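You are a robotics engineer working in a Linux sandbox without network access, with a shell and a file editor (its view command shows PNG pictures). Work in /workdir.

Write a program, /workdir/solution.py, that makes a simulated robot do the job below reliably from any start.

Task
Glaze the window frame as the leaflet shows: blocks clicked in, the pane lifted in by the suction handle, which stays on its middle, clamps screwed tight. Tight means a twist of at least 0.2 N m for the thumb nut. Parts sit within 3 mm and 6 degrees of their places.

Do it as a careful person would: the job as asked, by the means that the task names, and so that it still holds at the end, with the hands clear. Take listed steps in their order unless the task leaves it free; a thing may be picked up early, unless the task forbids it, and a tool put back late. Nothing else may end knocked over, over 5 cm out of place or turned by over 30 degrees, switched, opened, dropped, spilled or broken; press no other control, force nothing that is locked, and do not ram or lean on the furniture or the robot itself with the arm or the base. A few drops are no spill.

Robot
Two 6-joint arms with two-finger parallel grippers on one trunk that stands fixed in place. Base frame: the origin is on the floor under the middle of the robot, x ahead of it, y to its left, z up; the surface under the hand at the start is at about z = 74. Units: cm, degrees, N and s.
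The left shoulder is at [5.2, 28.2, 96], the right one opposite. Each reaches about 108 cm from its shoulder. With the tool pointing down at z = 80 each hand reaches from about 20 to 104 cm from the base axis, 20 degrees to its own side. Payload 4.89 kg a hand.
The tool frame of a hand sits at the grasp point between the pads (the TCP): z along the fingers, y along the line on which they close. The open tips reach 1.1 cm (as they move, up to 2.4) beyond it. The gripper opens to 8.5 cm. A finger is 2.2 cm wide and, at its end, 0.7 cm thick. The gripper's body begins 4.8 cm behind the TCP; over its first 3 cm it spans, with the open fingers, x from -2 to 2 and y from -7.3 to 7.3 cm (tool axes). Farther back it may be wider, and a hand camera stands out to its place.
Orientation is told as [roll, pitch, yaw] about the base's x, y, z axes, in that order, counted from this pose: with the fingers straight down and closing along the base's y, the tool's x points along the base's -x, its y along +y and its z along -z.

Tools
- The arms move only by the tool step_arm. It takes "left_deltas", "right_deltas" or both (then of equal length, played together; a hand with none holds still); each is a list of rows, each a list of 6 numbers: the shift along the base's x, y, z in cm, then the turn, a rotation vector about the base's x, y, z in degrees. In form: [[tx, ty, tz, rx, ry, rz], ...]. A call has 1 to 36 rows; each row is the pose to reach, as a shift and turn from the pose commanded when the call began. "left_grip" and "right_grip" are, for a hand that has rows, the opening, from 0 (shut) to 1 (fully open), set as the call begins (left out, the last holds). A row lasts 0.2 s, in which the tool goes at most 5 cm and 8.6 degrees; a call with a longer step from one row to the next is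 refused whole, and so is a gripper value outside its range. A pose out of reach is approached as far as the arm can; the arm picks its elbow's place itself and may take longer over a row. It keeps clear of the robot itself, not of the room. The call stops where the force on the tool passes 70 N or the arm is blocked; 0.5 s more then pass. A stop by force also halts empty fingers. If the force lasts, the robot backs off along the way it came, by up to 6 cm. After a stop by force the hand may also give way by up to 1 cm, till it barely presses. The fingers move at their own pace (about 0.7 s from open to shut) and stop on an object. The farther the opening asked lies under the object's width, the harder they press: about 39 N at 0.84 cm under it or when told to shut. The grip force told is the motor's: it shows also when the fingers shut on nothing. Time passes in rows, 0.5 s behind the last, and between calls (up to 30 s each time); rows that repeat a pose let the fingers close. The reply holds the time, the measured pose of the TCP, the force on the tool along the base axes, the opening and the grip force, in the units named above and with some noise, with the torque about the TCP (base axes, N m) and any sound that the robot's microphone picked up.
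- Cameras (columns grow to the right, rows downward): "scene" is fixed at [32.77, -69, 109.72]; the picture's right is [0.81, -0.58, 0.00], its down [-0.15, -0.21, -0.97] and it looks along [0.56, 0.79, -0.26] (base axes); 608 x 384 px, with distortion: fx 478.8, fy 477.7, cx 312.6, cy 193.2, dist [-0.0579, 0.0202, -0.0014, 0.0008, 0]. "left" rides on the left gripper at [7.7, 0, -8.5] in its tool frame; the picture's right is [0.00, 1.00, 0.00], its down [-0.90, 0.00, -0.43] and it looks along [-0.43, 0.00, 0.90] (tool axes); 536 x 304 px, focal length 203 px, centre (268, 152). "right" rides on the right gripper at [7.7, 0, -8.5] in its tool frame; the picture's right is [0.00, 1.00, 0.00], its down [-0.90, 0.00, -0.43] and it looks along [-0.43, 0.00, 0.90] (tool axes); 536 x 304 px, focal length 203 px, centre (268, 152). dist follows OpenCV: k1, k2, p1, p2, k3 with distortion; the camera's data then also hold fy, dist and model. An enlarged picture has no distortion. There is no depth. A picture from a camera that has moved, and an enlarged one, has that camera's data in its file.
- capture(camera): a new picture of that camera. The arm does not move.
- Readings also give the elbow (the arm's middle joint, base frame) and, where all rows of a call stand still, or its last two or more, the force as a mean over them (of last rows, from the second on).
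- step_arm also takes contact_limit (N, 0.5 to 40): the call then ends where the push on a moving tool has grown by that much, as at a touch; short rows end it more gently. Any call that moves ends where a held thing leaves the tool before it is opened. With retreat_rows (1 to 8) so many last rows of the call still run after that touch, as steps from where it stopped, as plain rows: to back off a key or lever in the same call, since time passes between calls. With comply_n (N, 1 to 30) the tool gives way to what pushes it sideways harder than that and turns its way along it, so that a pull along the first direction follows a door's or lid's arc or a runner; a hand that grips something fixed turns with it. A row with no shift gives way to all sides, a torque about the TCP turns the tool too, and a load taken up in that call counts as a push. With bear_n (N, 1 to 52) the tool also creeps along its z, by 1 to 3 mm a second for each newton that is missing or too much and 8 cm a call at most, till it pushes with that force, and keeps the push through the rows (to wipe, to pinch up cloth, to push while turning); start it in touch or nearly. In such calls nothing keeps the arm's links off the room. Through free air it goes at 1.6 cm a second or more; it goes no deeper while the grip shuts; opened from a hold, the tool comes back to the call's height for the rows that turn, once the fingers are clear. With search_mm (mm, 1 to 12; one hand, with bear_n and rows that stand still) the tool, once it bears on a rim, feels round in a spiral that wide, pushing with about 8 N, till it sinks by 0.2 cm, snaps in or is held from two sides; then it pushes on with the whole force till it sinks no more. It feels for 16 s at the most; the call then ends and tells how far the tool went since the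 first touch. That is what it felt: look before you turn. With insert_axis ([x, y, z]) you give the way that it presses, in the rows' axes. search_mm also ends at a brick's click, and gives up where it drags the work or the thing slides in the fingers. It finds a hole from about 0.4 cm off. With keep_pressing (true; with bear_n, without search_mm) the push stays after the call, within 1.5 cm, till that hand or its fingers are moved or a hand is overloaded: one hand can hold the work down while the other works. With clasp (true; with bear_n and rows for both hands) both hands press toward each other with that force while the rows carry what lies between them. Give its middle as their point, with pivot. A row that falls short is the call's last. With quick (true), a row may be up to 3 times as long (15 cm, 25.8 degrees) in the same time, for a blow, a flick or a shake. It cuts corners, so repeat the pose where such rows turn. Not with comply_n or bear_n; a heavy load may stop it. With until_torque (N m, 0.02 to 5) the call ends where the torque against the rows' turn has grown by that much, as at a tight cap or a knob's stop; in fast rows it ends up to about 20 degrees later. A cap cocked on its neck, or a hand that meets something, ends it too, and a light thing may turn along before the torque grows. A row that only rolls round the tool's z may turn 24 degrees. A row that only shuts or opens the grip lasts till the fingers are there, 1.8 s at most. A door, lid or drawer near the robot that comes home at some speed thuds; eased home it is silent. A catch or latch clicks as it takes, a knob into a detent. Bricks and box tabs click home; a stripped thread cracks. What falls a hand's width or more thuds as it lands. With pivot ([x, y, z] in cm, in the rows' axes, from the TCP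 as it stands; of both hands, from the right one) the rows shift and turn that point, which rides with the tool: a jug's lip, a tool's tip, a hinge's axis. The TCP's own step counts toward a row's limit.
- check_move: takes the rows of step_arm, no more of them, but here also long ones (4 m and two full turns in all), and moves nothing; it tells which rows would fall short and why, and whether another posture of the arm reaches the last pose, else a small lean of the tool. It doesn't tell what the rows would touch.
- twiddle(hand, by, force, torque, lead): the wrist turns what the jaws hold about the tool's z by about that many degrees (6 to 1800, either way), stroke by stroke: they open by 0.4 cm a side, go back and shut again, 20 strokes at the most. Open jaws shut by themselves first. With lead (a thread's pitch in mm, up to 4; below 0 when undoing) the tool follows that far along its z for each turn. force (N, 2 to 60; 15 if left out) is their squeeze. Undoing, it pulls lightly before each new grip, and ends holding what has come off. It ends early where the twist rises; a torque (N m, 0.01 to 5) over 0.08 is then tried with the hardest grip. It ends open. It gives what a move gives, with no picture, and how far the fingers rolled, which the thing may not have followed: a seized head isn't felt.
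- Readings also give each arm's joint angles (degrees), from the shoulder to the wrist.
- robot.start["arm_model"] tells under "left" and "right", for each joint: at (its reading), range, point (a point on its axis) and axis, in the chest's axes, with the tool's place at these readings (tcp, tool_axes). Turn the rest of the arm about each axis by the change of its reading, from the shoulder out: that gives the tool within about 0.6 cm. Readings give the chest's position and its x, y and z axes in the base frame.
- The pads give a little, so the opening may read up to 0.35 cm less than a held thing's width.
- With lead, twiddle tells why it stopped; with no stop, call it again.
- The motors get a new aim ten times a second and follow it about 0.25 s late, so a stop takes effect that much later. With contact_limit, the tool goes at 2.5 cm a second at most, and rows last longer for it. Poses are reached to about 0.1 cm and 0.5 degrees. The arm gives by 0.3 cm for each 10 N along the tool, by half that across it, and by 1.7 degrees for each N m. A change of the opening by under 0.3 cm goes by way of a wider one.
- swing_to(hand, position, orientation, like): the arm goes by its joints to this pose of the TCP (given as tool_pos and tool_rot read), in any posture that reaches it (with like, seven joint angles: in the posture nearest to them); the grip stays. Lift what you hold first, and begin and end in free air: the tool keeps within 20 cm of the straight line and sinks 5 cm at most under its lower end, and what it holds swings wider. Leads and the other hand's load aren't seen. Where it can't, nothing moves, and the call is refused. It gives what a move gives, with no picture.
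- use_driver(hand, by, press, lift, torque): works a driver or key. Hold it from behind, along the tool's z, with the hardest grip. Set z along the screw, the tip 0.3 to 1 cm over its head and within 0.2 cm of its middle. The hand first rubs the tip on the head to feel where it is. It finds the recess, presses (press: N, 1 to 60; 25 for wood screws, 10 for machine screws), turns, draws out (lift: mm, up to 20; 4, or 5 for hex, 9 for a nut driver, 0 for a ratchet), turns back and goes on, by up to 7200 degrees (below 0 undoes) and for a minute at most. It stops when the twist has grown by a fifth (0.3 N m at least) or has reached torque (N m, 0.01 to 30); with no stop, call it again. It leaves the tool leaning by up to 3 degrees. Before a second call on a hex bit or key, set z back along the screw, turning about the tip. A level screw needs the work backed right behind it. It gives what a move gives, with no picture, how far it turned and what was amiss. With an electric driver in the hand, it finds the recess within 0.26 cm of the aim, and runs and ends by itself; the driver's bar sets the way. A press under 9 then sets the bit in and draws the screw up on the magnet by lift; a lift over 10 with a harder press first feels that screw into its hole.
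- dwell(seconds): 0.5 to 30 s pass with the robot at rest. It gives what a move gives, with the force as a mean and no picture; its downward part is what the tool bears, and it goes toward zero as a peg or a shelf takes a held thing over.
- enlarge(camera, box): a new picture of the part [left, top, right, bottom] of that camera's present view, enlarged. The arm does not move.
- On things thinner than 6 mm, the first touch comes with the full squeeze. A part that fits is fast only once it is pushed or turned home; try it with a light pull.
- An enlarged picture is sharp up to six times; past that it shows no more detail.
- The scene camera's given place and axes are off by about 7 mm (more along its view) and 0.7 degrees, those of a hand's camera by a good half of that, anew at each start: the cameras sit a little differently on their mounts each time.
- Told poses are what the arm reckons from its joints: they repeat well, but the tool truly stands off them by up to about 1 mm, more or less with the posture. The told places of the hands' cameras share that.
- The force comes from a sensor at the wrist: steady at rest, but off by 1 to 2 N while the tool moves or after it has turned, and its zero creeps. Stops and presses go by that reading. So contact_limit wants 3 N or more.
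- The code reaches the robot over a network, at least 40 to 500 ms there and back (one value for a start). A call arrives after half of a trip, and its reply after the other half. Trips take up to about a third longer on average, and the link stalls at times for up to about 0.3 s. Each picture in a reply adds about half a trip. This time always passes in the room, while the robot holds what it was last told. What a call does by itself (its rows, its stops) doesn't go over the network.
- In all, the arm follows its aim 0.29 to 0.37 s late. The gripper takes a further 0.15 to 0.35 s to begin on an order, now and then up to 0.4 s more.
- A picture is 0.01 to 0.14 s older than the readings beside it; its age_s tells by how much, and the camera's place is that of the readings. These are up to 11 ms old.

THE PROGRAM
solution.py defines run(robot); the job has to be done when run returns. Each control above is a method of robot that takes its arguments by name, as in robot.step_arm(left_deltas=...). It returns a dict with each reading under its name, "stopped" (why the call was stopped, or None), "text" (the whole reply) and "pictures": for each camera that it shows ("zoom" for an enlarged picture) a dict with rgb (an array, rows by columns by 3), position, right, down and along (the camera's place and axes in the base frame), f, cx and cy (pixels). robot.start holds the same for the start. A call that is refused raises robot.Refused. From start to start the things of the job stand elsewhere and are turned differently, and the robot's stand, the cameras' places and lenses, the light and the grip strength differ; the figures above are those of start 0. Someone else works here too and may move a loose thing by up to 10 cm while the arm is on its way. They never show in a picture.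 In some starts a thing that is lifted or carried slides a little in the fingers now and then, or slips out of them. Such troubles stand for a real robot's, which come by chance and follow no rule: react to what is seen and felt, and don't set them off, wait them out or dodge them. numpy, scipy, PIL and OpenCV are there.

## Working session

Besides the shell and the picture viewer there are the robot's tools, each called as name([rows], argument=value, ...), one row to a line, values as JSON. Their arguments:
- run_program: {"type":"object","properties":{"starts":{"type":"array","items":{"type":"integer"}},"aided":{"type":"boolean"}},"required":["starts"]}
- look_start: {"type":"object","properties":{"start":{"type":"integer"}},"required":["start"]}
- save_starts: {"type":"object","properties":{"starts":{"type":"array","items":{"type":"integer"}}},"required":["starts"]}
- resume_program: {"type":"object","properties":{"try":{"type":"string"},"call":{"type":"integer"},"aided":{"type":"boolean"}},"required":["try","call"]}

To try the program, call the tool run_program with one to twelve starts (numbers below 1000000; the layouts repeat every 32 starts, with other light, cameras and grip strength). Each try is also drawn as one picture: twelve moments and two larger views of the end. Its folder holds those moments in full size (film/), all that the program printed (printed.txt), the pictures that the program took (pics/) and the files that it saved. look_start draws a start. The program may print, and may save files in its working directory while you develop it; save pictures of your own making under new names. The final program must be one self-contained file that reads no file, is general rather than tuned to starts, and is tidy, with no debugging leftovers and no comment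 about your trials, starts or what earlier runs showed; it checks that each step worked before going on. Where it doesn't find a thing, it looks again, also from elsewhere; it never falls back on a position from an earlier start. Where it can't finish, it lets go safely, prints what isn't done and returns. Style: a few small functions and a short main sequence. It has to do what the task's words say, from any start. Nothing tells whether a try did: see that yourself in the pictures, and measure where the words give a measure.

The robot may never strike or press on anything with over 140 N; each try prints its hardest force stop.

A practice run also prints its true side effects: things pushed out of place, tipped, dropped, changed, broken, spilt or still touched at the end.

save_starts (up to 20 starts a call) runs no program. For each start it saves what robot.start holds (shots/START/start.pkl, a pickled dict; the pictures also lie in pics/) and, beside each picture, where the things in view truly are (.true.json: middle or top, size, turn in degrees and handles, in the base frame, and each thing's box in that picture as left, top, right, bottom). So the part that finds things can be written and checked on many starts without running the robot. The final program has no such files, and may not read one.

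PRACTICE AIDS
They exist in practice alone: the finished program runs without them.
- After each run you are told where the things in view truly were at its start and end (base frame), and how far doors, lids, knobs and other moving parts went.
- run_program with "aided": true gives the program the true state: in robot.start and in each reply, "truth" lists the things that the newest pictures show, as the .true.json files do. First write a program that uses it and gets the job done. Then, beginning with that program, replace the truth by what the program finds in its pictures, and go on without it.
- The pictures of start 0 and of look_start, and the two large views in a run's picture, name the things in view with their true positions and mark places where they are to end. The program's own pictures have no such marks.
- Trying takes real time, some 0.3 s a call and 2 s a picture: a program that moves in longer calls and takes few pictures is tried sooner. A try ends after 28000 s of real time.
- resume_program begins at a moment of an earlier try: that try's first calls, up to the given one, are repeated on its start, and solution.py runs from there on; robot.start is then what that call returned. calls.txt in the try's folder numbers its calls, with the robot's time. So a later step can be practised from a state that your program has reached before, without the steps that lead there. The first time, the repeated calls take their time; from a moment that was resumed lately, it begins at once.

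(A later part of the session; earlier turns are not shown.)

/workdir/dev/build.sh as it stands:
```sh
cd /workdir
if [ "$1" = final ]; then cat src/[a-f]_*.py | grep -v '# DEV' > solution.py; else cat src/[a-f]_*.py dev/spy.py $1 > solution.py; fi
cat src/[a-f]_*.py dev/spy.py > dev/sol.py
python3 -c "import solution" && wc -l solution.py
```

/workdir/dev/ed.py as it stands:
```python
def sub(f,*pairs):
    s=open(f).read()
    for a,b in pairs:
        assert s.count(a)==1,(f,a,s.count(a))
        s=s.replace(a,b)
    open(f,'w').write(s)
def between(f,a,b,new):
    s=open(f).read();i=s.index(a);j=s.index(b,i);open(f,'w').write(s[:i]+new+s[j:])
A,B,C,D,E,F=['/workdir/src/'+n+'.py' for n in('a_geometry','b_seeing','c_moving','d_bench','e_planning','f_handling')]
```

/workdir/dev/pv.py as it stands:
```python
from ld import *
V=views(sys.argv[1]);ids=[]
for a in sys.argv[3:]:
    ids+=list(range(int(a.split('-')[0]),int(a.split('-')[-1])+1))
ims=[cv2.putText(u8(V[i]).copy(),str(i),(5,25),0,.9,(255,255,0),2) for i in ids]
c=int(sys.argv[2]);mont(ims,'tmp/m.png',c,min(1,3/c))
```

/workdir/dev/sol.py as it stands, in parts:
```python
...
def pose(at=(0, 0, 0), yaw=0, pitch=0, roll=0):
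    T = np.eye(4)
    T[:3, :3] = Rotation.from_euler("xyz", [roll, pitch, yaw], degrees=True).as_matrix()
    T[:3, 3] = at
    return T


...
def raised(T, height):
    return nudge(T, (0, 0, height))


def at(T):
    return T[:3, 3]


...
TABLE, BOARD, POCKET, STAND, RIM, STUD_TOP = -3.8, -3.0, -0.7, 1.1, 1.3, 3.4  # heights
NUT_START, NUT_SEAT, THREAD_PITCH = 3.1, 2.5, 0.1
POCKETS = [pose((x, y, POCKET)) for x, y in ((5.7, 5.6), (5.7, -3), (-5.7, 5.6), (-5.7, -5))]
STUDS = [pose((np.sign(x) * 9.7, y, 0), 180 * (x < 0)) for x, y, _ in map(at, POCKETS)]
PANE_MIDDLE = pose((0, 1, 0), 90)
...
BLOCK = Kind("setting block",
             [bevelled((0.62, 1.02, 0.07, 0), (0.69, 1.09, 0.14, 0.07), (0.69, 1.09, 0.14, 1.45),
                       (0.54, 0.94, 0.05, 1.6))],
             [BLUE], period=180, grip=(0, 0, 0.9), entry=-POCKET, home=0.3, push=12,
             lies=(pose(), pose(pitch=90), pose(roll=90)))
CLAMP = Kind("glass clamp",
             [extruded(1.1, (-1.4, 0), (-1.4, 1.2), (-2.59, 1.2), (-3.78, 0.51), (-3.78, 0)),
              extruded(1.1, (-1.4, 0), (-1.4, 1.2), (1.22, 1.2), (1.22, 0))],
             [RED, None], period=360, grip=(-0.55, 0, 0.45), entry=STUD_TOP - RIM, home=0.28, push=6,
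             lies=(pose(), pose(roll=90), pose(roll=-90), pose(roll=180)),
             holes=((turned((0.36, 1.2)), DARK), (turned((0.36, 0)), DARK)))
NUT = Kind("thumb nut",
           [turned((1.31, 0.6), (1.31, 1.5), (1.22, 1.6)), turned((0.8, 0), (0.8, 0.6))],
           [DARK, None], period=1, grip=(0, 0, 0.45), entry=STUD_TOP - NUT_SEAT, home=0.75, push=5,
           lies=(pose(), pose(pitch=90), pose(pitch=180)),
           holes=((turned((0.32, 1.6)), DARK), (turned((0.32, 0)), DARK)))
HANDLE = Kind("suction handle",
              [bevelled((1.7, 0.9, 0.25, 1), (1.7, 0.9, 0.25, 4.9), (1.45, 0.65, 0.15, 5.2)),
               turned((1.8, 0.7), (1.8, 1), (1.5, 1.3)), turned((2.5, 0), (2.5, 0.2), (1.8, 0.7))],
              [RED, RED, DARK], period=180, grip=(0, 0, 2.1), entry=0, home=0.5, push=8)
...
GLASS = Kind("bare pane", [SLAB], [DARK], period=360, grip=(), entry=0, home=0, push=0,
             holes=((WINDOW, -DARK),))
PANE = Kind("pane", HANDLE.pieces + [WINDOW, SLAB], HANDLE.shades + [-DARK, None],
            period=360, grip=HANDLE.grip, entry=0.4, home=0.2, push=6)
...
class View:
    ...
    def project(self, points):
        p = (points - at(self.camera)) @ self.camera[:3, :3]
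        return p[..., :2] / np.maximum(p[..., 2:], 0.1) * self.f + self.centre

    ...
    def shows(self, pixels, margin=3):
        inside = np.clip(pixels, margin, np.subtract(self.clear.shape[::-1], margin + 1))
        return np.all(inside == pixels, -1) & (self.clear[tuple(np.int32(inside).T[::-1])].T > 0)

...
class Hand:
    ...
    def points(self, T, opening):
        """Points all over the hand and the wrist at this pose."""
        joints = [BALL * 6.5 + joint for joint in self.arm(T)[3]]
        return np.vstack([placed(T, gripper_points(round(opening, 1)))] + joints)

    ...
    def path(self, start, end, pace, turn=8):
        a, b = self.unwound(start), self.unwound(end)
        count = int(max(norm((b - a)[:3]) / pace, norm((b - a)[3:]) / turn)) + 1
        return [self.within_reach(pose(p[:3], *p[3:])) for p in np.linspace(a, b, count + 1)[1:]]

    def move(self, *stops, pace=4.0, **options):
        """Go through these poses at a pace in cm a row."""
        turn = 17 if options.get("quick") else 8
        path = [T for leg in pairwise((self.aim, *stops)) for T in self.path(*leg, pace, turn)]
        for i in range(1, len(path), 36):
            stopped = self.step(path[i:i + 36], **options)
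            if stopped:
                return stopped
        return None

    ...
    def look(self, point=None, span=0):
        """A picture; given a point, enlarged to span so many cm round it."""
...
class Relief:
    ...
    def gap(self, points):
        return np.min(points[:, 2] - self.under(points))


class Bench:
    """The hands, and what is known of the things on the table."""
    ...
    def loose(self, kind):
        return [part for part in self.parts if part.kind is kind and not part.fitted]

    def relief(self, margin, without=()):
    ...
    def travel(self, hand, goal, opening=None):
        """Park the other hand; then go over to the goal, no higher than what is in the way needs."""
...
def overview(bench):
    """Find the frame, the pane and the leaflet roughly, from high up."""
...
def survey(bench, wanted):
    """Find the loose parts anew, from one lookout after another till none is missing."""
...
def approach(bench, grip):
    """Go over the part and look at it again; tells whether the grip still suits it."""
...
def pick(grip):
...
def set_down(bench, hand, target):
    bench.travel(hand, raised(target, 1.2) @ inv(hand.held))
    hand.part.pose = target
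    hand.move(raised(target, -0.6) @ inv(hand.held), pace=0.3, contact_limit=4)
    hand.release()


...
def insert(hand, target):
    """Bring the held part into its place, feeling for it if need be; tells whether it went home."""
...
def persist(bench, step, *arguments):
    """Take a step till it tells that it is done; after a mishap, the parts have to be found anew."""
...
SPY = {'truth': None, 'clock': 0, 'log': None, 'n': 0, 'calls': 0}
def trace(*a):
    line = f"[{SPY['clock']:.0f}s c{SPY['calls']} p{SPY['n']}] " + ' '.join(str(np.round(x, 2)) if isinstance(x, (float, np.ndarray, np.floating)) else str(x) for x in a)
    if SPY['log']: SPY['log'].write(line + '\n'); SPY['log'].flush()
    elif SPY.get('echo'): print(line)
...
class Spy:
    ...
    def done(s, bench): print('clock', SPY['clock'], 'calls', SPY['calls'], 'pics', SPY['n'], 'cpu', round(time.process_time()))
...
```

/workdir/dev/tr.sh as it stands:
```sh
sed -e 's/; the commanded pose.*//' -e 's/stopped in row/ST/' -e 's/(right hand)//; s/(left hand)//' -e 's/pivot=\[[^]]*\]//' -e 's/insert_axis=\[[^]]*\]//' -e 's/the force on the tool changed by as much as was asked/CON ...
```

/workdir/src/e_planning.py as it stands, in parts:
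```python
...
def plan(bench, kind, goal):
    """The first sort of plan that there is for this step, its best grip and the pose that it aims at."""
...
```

```bash
cd /workdir && sh dev/tr.sh 016_start0 | tail -22 | cut -c1-220; echo; sh dev/tr.sh 016_start8 | tail -32 | cut -c1-220
```

```text
[74s c54 p31]   res [ 0.01  0.   -0.04 -0.22 -0.02  0.  ]
[75s c55 p31]   . l [63.83,0.13,77.29] [0.1,-0.2,-111.5] F [0.0,0.1,0.6] T [-0.01,0.0,0.0] w 2.2 38.8 n=1 left_grip=0.0 
[75s c55 p31]   res [ 0.02  0.   -0.01 -0.22 -0.02  0.  ]
[77s c57 p31]   . l [63.79,0.16,78.5] [0.1,-0.2,-111.5] F [-0.2,0.0,-0.4] T [0.0,-0.02,-0.01] w 2.2 38.5 n=5 
[77s c57 p31]   res [-0.02  0.03 -0.   -0.22 -0.02  0.  ]
[79s c58 p31]   . l [63.82,0.14,77.29] [0.1,-0.2,-111.5] F [0.0,-0.2,0.7] T [0.01,0.01,0.01] w 2.2 38.9 contact_limit=4 n=5 ST 5 : CONTACT
[80s c59 p31]   . l [63.82,0.13,77.29] [0.2,0.3,-111.5] F [0.0,0.0,0.3] T [0.01,-0.01,0.02] w 3.28 0.0 n=1 left_grip=0.39 
[80s c59 p31]   res [ 0.   -0.01  0.    0.43 -0.28 -0.  ]
[81s c60 p31]   . l [63.8,0.09,80.75] [0.3,0.8,-111.5] F [0.2,0.1,0.6] T [-0.03,0.02,0.0] w 3.28 0.0 n=1 
[81s c60 p31]   res [-0.02 -0.04 -0.04  0.43 -0.28 -0.  ]
[82s c61 p31]   . l [63.8,0.08,80.74] [0.3,0.8,-111.5] F [0.3,0.2,0.2] T [-0.04,0.04,0.0] w 4.4 0.0 n=1 left_grip=0.52 
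[82s c61 p31]   res [-0.02 -0.05 -0.05  0.43 -0.28 -0.  ]
[83s c62 p31]   . l [63.77,-0.0,84.22] [0.3,1.3,-111.5] F [0.8,0.2,-0.3] T [-0.02,0.11,0.0] w 4.4 0.1 n=1 
[83s c62 p31]   res [-0.03 -0.08 -0.02  0.47 -0.18 -0.  ]
[87s c63 p31]   . l [51.96,49.96,102.01] [-0.2,0.6,-0.1] F [6.9,-0.3,2.9] T [0.21,0.96,0.05] w 4.4 0.1 n=15 
[87s c63 p31]   res [-0.03 -0.06  0.   -0.2   0.6  -0.1 ]
[88s c64 p31]   . r [52.02,-49.83,101.99] [-0.1,-0.1,-0.1] F [-0.3,0.3,-0.4] T [-0.04,-0.03,-0.01] w 1.08 0.0 n=1 right_grip=0.13 
[88s c64 p31]   res [0. 0. 0. 0. 0. 0.]
[89s c65 p31]   . r [52.05,-49.85,105.51] [-0.1,-0.2,-0.1] F [-0.3,-0.2,-0.3] T [0.02,-0.03,-0.02] w 1.08 0.0 n=1 
[89s c65 p31]   res [ 0.03 -0.02  0.02 -0.   -0.1  -0.  ]
[91s c66 p31]   . r [52.02,-49.83,101.98] [0.0,-0.1,-0.1] F [-0.4,-0.1,0.7] T [0.01,-0.05,0.0] w 1.08 0.0 n=5 
[91s c66 p31]   res [-0.02  0.02 -0.03 -0.   -0.1  -0.1 ]

[108s c65 p35]   . r [90.92,-4.47,84.0] [0.3,-3.1,0.0] F [0.9,0.2,-0.2] T [-0.03,0.13,0.0] w 3.28 0.0 n=1 
[108s c65 p35]   res [-0.01  0.01 -0.07  0.1   0.3   0.01]
[108s c66 p36] sits setting block [ 0.05 -0.03  0.    0.    0.    0.13] 0.65 free [-0.07 -0.02  0.15  0.2   0.24  0.07]
[108s c66 p36]   TRUTH final setting block est-true [-0.06  0.07  0.06] dyaw 0.07 tilt est/true 0.0 0 [91.2,-4.4,77.9]
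[108s c66 p36] PLAN setting block right [ 69.21 -23.14  74.06] [42.06 -0.    0.  ] [ 91.15 -12.93  77.16] [ 0.07 -0.    0.  ] fitting_plan tilts 0.0 0.0
[111s c67 p36]   . r [69.16,-23.21,80.74] [0.1,0.4,42.2] F [0.5,-0.7,-2.7] T [0.04,0.08,-0.01] w 3.67 0.0 n=10 right_grip=0.43 
[111s c67 p36]   res [-0.04 -0.04 -0.06 -0.19  0.36  0.14]
[111s c68 p37] hover [ 0.12 -0.06  0.    0.    0.    0.13] 1.0
[111s c68 p37]   TRUTH hover setting block est-true [0.03 0.1  0.06] dyaw 0.19 tilt est/true 0.0 0 [69.3,-23.3,74.8]
[114s c69 p37]   . r [69.32,-23.24,77.37] [0.0,0.0,42.2] F [0.0,-0.3,0.2] T [0.02,0.01,0.01] w 3.67 0.0 contact_limit=8 n=2 
[114s c69 p37]   res [ 0.01 -0.    0.07  0.    0.    0.01]
[116s c70 p37]   . r [69.32,-23.24,77.37] [0.0,0.0,42.2] F [-0.2,-0.1,0.5] T [0.01,-0.02,0.01] w 2.2 37.6 n=1 right_grip=0.0 
[116s c70 p37]   res [ 0.01 -0.    0.07  0.    0.    0.01]
[118s c72 p37]   . l [52.03,50.02,102.07] [-0.3,-0.3,-0.1] F [0.6,0.1,0.1] T [-0.01,0.08,-0.03] w 1.08 0.1 n=1 left_grip=0.13 
[118s c72 p37]   res [ 0.01 -0.01  0.01  0.    0.    0.  ]
[119s c73 p37]   . l [52.02,50.02,105.55] [-0.2,-0.3,-0.1] F [0.1,0.4,-0.9] T [-0.05,0.02,-0.03] w 1.08 0.1 n=1 
[119s c73 p37]   res [-0.01  0.   -0.02  0.1  -0.    0.  ]
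[121s c74 p37]   . l [52.06,49.97,102.04] [-0.2,0.3,-0.1] F [0.3,0.8,0.2] T [-0.1,0.03,-0.02] w 1.08 0.1 n=5 
[121s c74 p37]   res [ 0.04 -0.01  0.04 -0.2   0.3  -0.1 ]
[123s c75 p37]   . r [69.35,-23.24,78.54] [0.0,0.0,42.2] F [-0.2,-0.3,0.0] T [0.04,-0.04,-0.02] w 2.2 37.5 n=5 
[123s c75 p37]   res [ 0.04 -0.    0.04  0.    0.    0.01]
[125s c76 p37]   . r [69.25,-23.22,77.34] [0.0,0.0,42.2] F [0.8,0.0,0.8] T [0.02,0.07,0.02] w 2.2 37.3 contact_limit=4 n=6 ST 6 : CONTACT
[126s c77 p37]   . r [69.25,-23.23,77.34] [0.0,0.0,42.2] F [0.5,0.1,0.1] T [-0.01,0.05,0.03] w 3.28 0.1 n=1 right_grip=0.39 
[126s c77 p37]   res [ 0.   -0.01  0.    0.    0.    0.  ]
[128s c78 p37]   . r [69.27,-23.22,80.82] [0.0,-0.1,42.2] F [0.6,-0.1,-0.7] T [0.04,0.1,-0.02] w 3.28 0.0 n=1 
[128s c78 p37]   res [ 0.02  0.01 -0.02  0.07 -0.07 -0.  ]
[129s c79 p37]   . r [69.29,-23.21,80.85] [0.0,0.0,42.2] F [0.4,-0.1,-0.1] T [0.02,0.07,-0.01] w 4.39 0.0 n=1 right_grip=0.52 
[129s c79 p37]   res [0.04 0.02 0.01 0.   0.   0.  ]
[130s c80 p37]   . r [69.3,-23.23,84.35] [0.0,-0.1,42.2] F [0.6,0.1,-0.4] T [0.0,0.12,-0.01] w 4.39 0.0 n=1 
[130s c80 p37]   res [ 0.01 -0.02  0.    0.07 -0.07 -0.  ]
[133s c81 p37]   . r [52.03,-50.04,101.93] [-0.2,0.2,0.3] F [0.2,1.2,2.3] T [-0.11,0.02,0.01] w 4.39 0.0 n=11 
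[133s c81 p37]   res [ 0.02  0.01 -0.01 -0.2   0.2   0.3 ]
```

```bash
cd /workdir && python3 - <<'E'
import sys;sys.path.insert(0,'dev')
from ed import *
sub(C,('for i in range(1, len(path), 36):','for i in range(0, len(path), 36):'))
E
sh dev/tr.sh 016_start6 | grep -v -e '  \. ' -e ' res ' | tail -75 | cut -c1-200 | head -60; echo;  sh dev/tr.sh 016_start3 | grep -v -e '  \. ' -e ' res ' | tail -14 | cut -c1-200
```

```text
[371s c269 p150]   TRUTH ident glass clamp est-true [0.09 0.03 0.05] dyaw -0.92 tilt est/true 0.0 0 [100.7,-30.0,74.6]
[371s c271 p152] identify thumb nut [ 89.22 -35.15  74.05] [60.22 -0.    0.  ] 0.87
[371s c271 p152]   TRUTH ident thumb nut est-true [0.12 0.05 0.05] dyaw 0.22 tilt est/true 0.0 0 [89.1,-35.2,74.8]
[371s c272 p153] identify thumb nut [ 98.95 -31.3   74.05] [-5.4 -0.   0. ] 0.06
[381s c276 p155] identify suction handle [66.19  6.27 74.05] [ 4.11 -0.    0.  ] 0.9
[381s c276 p155]   TRUTH ident suction handle est-true [ 0.09 -0.03  0.05] dyaw 0.11 tilt est/true 0.0 0 [66.1,6.3,76.6]
[381s c276 p155] PLAN setting block right [ 83.58 -25.03  74.85] [ 90. -15.   0.] [ 83.58 -27.03  74.85] [ 90. -15.   0.] raking_plan tilts 0.0 0.0
[390s c279 p156] hover [-0.01  0.04  0.    0.    0.   -0.22] 1.0
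[390s c279 p156]   TRUTH hover setting block est-true [-0.02  0.01  0.05] dyaw -0.28 tilt est/true 0.0 0 [83.6,-25.0,75.6]
[397s c282 p156] PLAN setting block right [ 83.58 -27.03  74.85] [85.95 -0.    0.  ] [ 66.55 -10.04  74.05] [180.  -0.   0.] staging_plan tilts 0.0 0.0
[399s c284 p157] hover [-0.03  0.49  0.    0.    0.    0.52] 0.24
[399s c285 p158] RETRY the setting block is not where it was
[405s c290 p160] identify setting block [ 83.59 -24.92  74.85] [-3.46 -0.    0.  ] 0.77
[405s c290 p160]   TRUTH ident setting block est-true [-0.01 -0.02  0.05] dyaw -0.46 tilt est/true 0.0 0 [83.6,-24.9,75.6]
[405s c291 p161] identify suction handle [ 81.99 -43.27  74.05] [142.29  -0.     0.  ] 0.01
[405s c292 p162] identify glass clamp [ 84.42 -41.48  74.05] [57.09 -0.    0.  ] 1.0
[405s c292 p162]   TRUTH ident glass clamp est-true [0.02 0.04 0.05] dyaw 0.09 tilt est/true 0.0 0 [83.7,-42.6,74.6]
[405s c293 p163] identify glass clamp [ 90.81 -51.22  74.05] [-168.55   -0.      0.  ] 1.0
[405s c293 p163]   TRUTH ident glass clamp est-true [-0.04  0.04  0.05] dyaw -0.55 tilt est/true 0.0 0 [92.1,-51.0,74.6]
[405s c294 p164] identify thumb nut [ 69.33 -30.3   74.05] [-9.65 -0.    0.  ] 0.74
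[405s c294 p164]   TRUTH ident thumb nut est-true [ 0.03 -0.    0.05] dyaw 0.35 tilt est/true 0.0 0 [69.3,-30.3,74.8]
[405s c295 p165] identify thumb nut [ 71.25 -50.73  74.05] [21.49 -0.    0.  ] 0.93
[405s c295 p165]   TRUTH ident thumb nut est-true [0.05 0.07 0.05] dyaw 0.49 tilt est/true 0.0 0 [71.2,-50.8,74.8]
[405s c296 p166] identify thumb nut [ 88.74 -35.19  74.05] [60.96 -0.    0.  ] 0.39
[405s c297 p167] identify thumb nut [101.52 -56.41  74.05] [34.83 -0.    0.  ] 0.88
[405s c297 p167]   TRUTH ident thumb nut est-true [-0.08  0.09  0.05] dyaw -0.17 tilt est/true 0.0 0 [101.6,-56.5,74.8]
[412s c300 p169] identify suction handle [ 81.39 -43.    74.05] [145.32  -0.     0.  ] 0.09
[412s c301 p170] identify glass clamp [ 97.63 -39.99  74.05] [-125.15   -0.      0.  ] 1.0
[412s c301 p170]   TRUTH ident glass clamp est-true [ 0.07 -0.04  0.05] dyaw -1.15 tilt est/true 0.0 0 [98.3,-38.9,74.6]
[412s c302 p171] identify glass clamp [100.86 -31.25  74.05] [-88.02  -0.     0.  ] 1.0
[412s c302 p171]   TRUTH ident glass clamp est-true [0.11 0.03 0.05] dyaw -1.02 tilt est/true 0.0 0 [100.7,-30.0,74.6]
[412s c304 p173] identify thumb nut [ 89.24 -35.16  74.05] [ 7.52 -0.    0.  ] 0.89
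[412s c304 p173]   TRUTH ident thumb nut est-true [0.14 0.04 0.05] dyaw -0.48 tilt est/true 0.0 0 [89.1,-35.2,74.8]
[412s c305 p174] identify thumb nut [ 98.99 -31.23  74.05] [-1.29 -0.    0.  ] 0.09
[422s c309 p176] identify suction handle [66.16  6.28 74.05] [ 4.12 -0.    0.  ] 0.9
[422s c309 p176]   TRUTH ident suction handle est-true [ 0.06 -0.02  0.05] dyaw 0.12 tilt est/true 0.0 0 [66.1,6.3,76.6]
[422s c309 p176] PLAN setting block right [ 83.59 -24.92  74.85] [ 90. -30.   0.] [ 83.59 -26.92  74.85] [ 90. -30.   0.] raking_plan tilts 0.0 0.0
[431s c312 p177] hover [ 0.06  0.15  0.    0.    0.   -0.22] 1.0
[431s c312 p177]   TRUTH hover setting block est-true [0.05 0.13 0.05] dyaw -0.68 tilt est/true 0.0 0 [83.6,-24.9,75.6]
[438s c315 p177] PLAN setting block right [ 83.59 -26.92  74.85] [86.54 -0.    0.  ] [ 66.55 -10.04  74.05] [180.  -0.   0.] staging_plan tilts 0.0 0.0
[440s c317 p178] hover [-0.    0.49  0.    0.    0.   -0.  ] 0.27
[440s c318 p179] RETRY the setting block is not where it was
[446s c323 p181] identify setting block [ 83.66 -24.94  74.85] [-3.12 -0.    0.  ] 0.79
[446s c323 p181]   TRUTH ident setting block est-true [ 0.06 -0.04  0.05] dyaw -0.12 tilt est/true 0.0 0 [83.6,-24.9,75.6]
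[446s c324 p182] identify suction handle [ 82.06 -43.42  74.05] [146.42  -0.     0.  ] 0.01
[446s c325 p183] identify glass clamp [ 84.46 -41.5   74.05] [57.08 -0.    0.  ] 1.0
[446s c325 p183]   TRUTH ident glass clamp est-true [0.07 0.02 0.05] dyaw 0.08 tilt est/true 0.0 0 [83.7,-42.6,74.6]
[446s c326 p184] identify glass clamp [ 90.85 -51.24  74.05] [-168.54   -0.      0.  ] 1.0
[446s c326 p184]   TRUTH ident glass clamp est-true [0.01 0.01 0.05] dyaw -0.54 tilt est/true 0.0 0 [92.1,-51.0,74.6]
[446s c327 p185] identify thumb nut [ 69.37 -30.32  74.05] [-8.62 -0.    0.  ] 0.73
[446s c327 p185]   TRUTH ident thumb nut est-true [ 0.07 -0.02  0.05] dyaw 0.38 tilt est/true 0.0 0 [69.3,-30.3,74.8]
[446s c328 p186] identify thumb nut [ 71.28 -50.75  74.05] [34.01 -0.    0.  ] 0.94
[446s c328 p186]   TRUTH ident thumb nut est-true [0.08 0.05 0.05] dyaw 0.01 tilt est/true 0.0 0 [71.2,-50.8,74.8]
[446s c329 p187] identify thumb nut [101.58 -56.43  74.05] [22.28 -0.    0.  ] 0.89
[446s c329 p187]   TRUTH ident thumb nut est-true [-0.02  0.07  0.05] dyaw 0.28 tilt est/true 0.0 0 [101.6,-56.5,74.8]
[454s c332 p189] identify suction handle [ 81.26 -42.97  74.05] [145.28  -0.     0.  ] 0.09
[454s c333 p190] identify glass clamp [ 97.61 -40.01  74.05] [-125.01   -0.      0.  ] 1.0
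[454s c333 p190]   TRUTH ident glass clamp est-true [ 0.04 -0.06  0.05] dyaw -1.01 tilt est/true 0.0 0 [98.3,-38.9,74.6]
[454s c334 p191] identify glass clamp [100.84 -31.28  74.05] [-87.97  -0.     0.  ] 1.0
[454s c334 p191]   TRUTH ident glass clamp est-true [ 0.1  -0.    0.05] dyaw -0.97 tilt est/true 0.0 0 [100.7,-30.0,74.6]

[655s c353 p135] PLAN thumb nut right [ 89.8  -47.84  74.02] [-16.27  -0.     0.  ] [75.7   0.44 80.32] [-179.93   -0.      0.  ] fitting_plan tilts 0.0 0.0
[660s c355 p136] hover [ 0.13 -0.13  0.    0.    0.    1.22] 0.97
[660s c355 p136]   TRUTH hover thumb nut est-true [-0.07 -0.18  0.02] dyaw -0.05 tilt est/true 0.0 0 [90.0,-47.8,74.8]
[672s c359 p137] load [-0.08 -0.01  0.01 -0.08  0.82  0.01] 0.78
[672s c359 p137]   TRUTH load thumb nut est-true [-0.11 -0.2  -0.02] dyaw 0.32 tilt est/true 1.04 1 [75.9,0.6,83.2]
[676s c361 p137] press thumb nut [ 0.01 -0.02  0.6  -0.12 -0.02 -0.25]
[701s c367 p137] screwed 480.11 240 240.15
[704s c370 p138] sits thumb nut [ 0.14 -0.23  0.    0.    0.   -0.48] 0.53 free [-0.01  0.01  0.46 -0.    0.22  0.98]
[704s c370 p138]   TRUTH final thumb nut est-true [-0.1  -0.16 -0.48] dyaw 0.07 tilt est/true 0.0 0 [75.8,0.6,81.6]
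[704s c370 p138] PLAN thumb nut right [ 92.   -26.26  74.02] [ 5.73 -0.    0.  ] [ 75.72 -10.16  80.32] [-179.93   -0.      0.  ] fitting_plan tilts 0.0 0.0
[708s c372 p139] hover [ 0.06 -0.07  0.    0.    0.   -2.3 ] 0.95
[708s c372 p139]   TRUTH hover thumb nut est-true [-0.04 -0.23  0.02] dyaw 0.43 tilt est/true 0.0 0 [92.1,-26.1,74.8]
[720s c377 p139] INJECT thumb nut 17 26 [ 76.49 -10.87  85.22]
[720s c377 p139] RETRY INJECTED: the held thing left the tool
```

```bash
cd /workdir && sh dev/tr.sh 016_start6 | grep -v ' res ' | grep -E 'c(27[7-9]|28[0-5]|31[0-6]) ' | cut -c1-260; python3 dev/pv.py 016_start6 3 156-159 177 178; cp tmp/m.png tmp/m1.png; python3 dev/pv.py 016_start3 3 140-148
```

```text
[386s c277 p155]   . l [51.96,50.02,102.02] [0.0,0.0,-0.2] F [-0.2,-0.2,0.1] T [0.03,-0.04,-0.02] w 0.0 19.6 n=13 
[390s c278 p155]   . r [83.52,-26.34,82.28] [0.0,-14.9,89.8] F [0.1,0.1,0.6] T [-0.03,0.0,0.01] w 1.48 0.1 n=13 right_grip=0.18 
[390s c279 p156] hover [-0.01  0.04  0.    0.    0.   -0.22] 1.0
[390s c279 p156]   TRUTH hover setting block est-true [-0.02  0.01  0.05] dyaw -0.28 tilt est/true 0.0 0 [83.6,-25.0,75.6]
[391s c280 p156]   . r [83.52,-26.37,82.25] [0.0,-14.8,89.8] F [-0.3,0.1,0.3] T [-0.02,-0.03,-0.01] w 0.0 19.9 n=1 right_grip=0.0 
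[395s c281 p156]   . r [83.58,-26.39,78.8] [0.0,-14.8,89.8] F [-0.2,-0.6,2.3] T [0.06,-0.01,0.0] w 0.0 20.8 contact_limit=4 n=15 ST 14 : CONTACT
[397s c282 p156]   . r [83.56,-28.33,78.55] [-0.1,-14.9,89.8] F [0.4,-1.3,3.5] T [0.07,0.08,0.04] w 0.0 20.2 bear_n=4 n=6 
[397s c282 p156] PLAN setting block right [ 83.58 -27.03  74.85] [85.95 -0.    0.  ] [ 66.55 -10.04  74.05] [180.  -0.   0.] staging_plan tilts 0.0 0.0
[399s c283 p156]   . r [83.55,-26.94,80.87] [0.3,-0.2,85.9] F [0.8,-0.9,-0.2] T [0.13,0.12,0.05] w 2.89 0.1 n=5 right_grip=0.34 
[399s c284 p157] hover [-0.03  0.49  0.    0.    0.    0.52] 0.24
[399s c285 p158] RETRY the setting block is not where it was
[427s c310 p176]   . l [51.99,50.02,101.98] [0.1,0.0,0.2] F [0.0,-0.3,-0.3] T [0.05,-0.03,-0.02] w 0.0 20.4 n=13 
[431s c311 p176]   . r [83.47,-26.76,82.02] [0.2,-29.9,90.3] F [-0.2,0.7,0.4] T [-0.11,-0.05,-0.04] w 1.48 0.1 n=13 right_grip=0.18 
[431s c312 p177] hover [ 0.06  0.15  0.    0.    0.   -0.22] 1.0
[431s c312 p177]   TRUTH hover setting block est-true [0.05 0.13 0.05] dyaw -0.68 tilt est/true 0.0 0 [83.6,-24.9,75.6]
[432s c313 p177]   . r [83.48,-26.75,81.97] [0.1,-29.9,90.2] F [-0.1,0.6,-0.2] T [-0.06,-0.04,-0.04] w 0.0 20.0 n=1 right_grip=0.0 
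[436s c314 p177]   . r [83.59,-26.7,78.71] [0.2,-29.9,89.7] F [0.3,-0.3,1.2] T [-0.01,0.06,0.04] w 0.0 20.0 contact_limit=4 n=15 ST 13 : CONTACT
[438s c315 p177]   . r [83.53,-28.35,77.79] [0.1,-29.9,89.7] F [0.2,0.0,0.2] T [0.0,0.03,0.03] w 0.0 20.0 bear_n=4 n=7 
[438s c315 p177] PLAN setting block right [ 83.59 -26.92  74.85] [86.54 -0.    0.  ] [ 66.55 -10.04  74.05] [180.  -0.   0.] staging_plan tilts 0.0 0.0
[440s c316 p177]   . r [83.57,-26.83,80.91] [-0.3,-0.2,86.6] F [0.8,-1.6,0.1] T [0.22,0.13,0.08] w 2.89 0.0 n=6 right_grip=0.34 
```

View /workdir/tmp/m1.png

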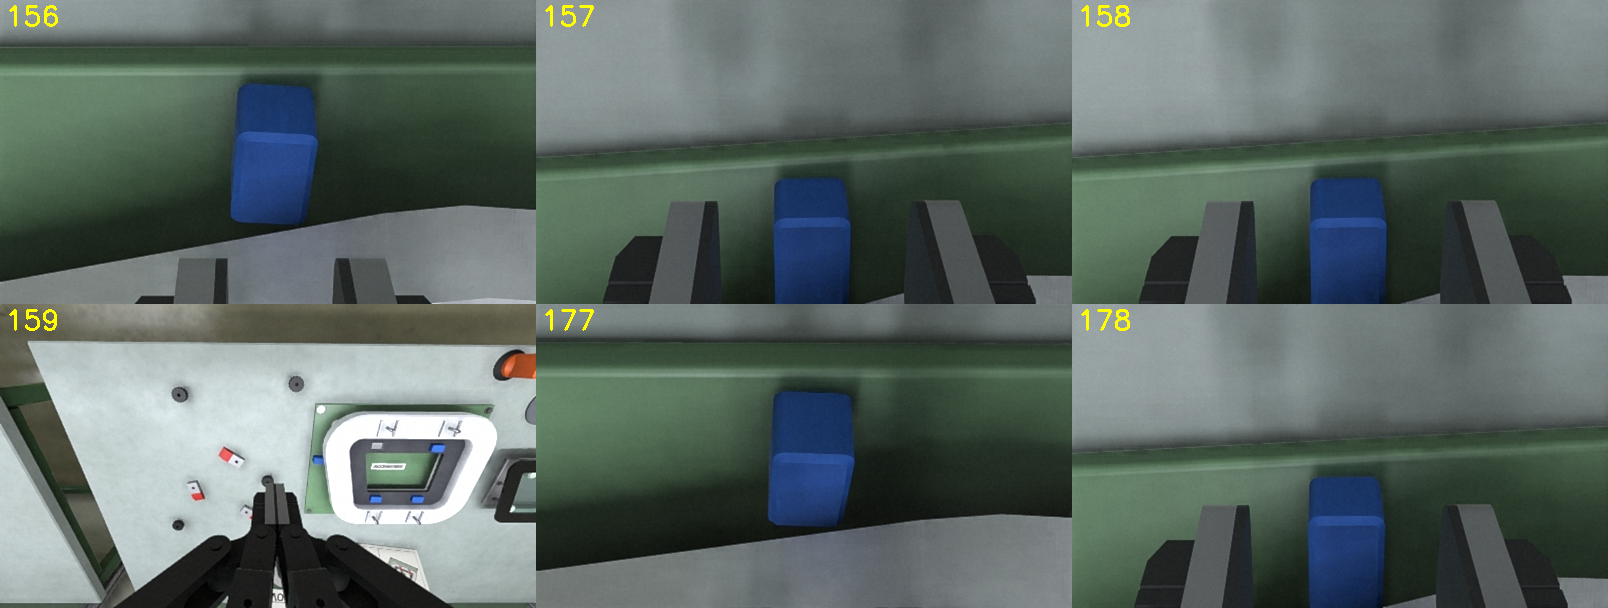

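View /workdir/tmp/m.png

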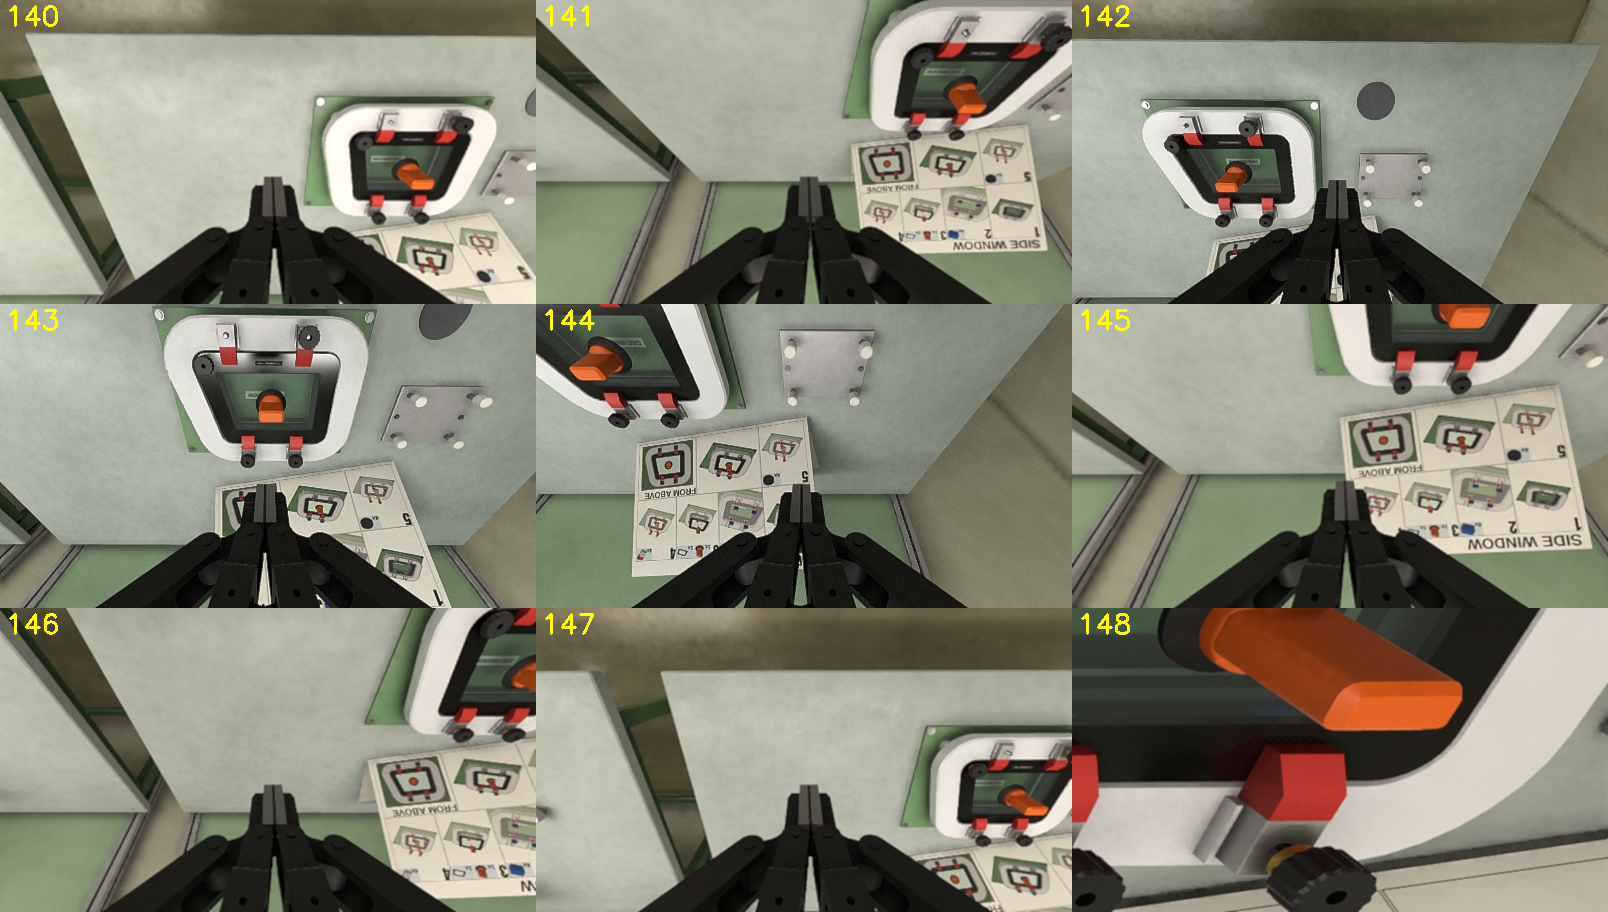

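```bash
cd /workdir && cat > dev/x_fall.py <<'E'
def run(robot):
    robot = Spy(robot); bench = Bench(robot)
    seed = int(abs(sum(robot.start['left_tool_pos']) * 1000)); rng = np.random.default_rng(seed)
    overview(bench)
    for hand in bench.hands: persist(bench, gauge, hand)
    modeB = rng.random() < 0.33
    if modeB: drops = [(BLOCK, p) for p in POCKETS] + [(HANDLE, None)]; survey(bench, BLOCK)
    else:
        for s in [(HANDLE, None), (PANE, raised(PANE_MIDDLE, RIM - .9))] + [(CLAMP, raised(STUDS[i], RIM)) for i in (0, 3)]:
            persist(bench, fit_part, *s)
        drops = [(CLAMP, raised(STUDS[i], RIM)) for i in (1, 2)] + [(NUT, raised(s, NUT_SEAT)) for s in STUDS]
    for kind, site in drops:
        goal = bench.loose(GLASS)[0].pose if kind is HANDLE else bench.frame @ site
        try:
            for _ in range(3):
                planner, grip, target = plan(bench, kind, goal)
                if not approach(bench, grip): continue
                pick(grip); h = grip.hand
                if planner is not fitting_plan: set_down(bench, h, target); continue
                old = h.step
                def step(poses, opening=None, **o):
                    k = max(1, len(poses) - 1 - int(rng.integers(0, 9)))
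                    old(poses[:k]); old((poses[k:] + [poses[-1]] * 5)[:5], opening=h.width + 0.6)
                h.step = step
                try: bench.travel(h, raised(target, kind.entry + 1.2) @ inv(h.held))
                finally: del h.step
                h.part = None; bench.parts.remove(grip.part); h.move(raised(h.pose, 7)); break
        except Retry as e: trace('RETRY', e)
    names = {k.name: k for k, _ in drops}; things = {}
    lookouts = [(bench.right, -12, -25, 0), (bench.left, -12, 20, 0), (bench.left, -2, 0, -10), (bench.left, -2, 28, -25), (bench.right, 2, -12, -30), (bench.right, -16, -5, 0), (bench.right, 6, -6, 0)]
    trace('LOOKOUTS')
    for hand, x, y, pitch in lookouts:
        bench.travel(hand, pose(at(bench.frame) + (x, y, 26), 0, pitch), opening=0)
        view = hand.look()
        for t in list(SPY['truth']):
            if t['name'] in names and not any(p.fitted and p.kind.name == t['name'] and norm(p.middle - t['centre']) < 1 for p in bench.parts):
                c = np.array(t['centre']); things[tuple(c.round())] = t
                if view.shows(view.project(c[None]), 10)[0]: hand.look(c, names[t['name']].span); trace('ZOOM', t['name'], t['centre'], t['yaw'], t['tilt'])
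    for t in things.values():
        c = np.array(t['centre']); hand = bench.right if t['name'] != 'suction handle' else bench.left
        T = pose(c + (0, 0, 6 if t['name'] != 'suction handle' else 8), rng.choice([0, -90, 90]), 0); r = bench.relief(.5)
        T = raised(T, max(0, .5 - r.gap(hand.points(T, 4.2))))
        try:
            bench.travel(hand, raised(T, 4), opening=4.2); hand.move(T, contact_limit=5)
            hand.look(c, names[t['name']].span); trace('HOVER', t['name'], t['centre'], t['yaw'], t['tilt']); hand.move(raised(T, 4))
        except Retry as e: trace('RETRY', e)
    pickle.dump(dict(frame=bench.frame, stand=bench.stand, leaflet=bench.leaflet, parts=[(p.kind.name, p.pose, p.fitted) for p in bench.parts], things=list(things.values())), open('bench.pkl', 'wb'))
    robot.done(bench)
E
sh dev/build.sh dev/x_fall.py
```

```text
1215 solution.py
```

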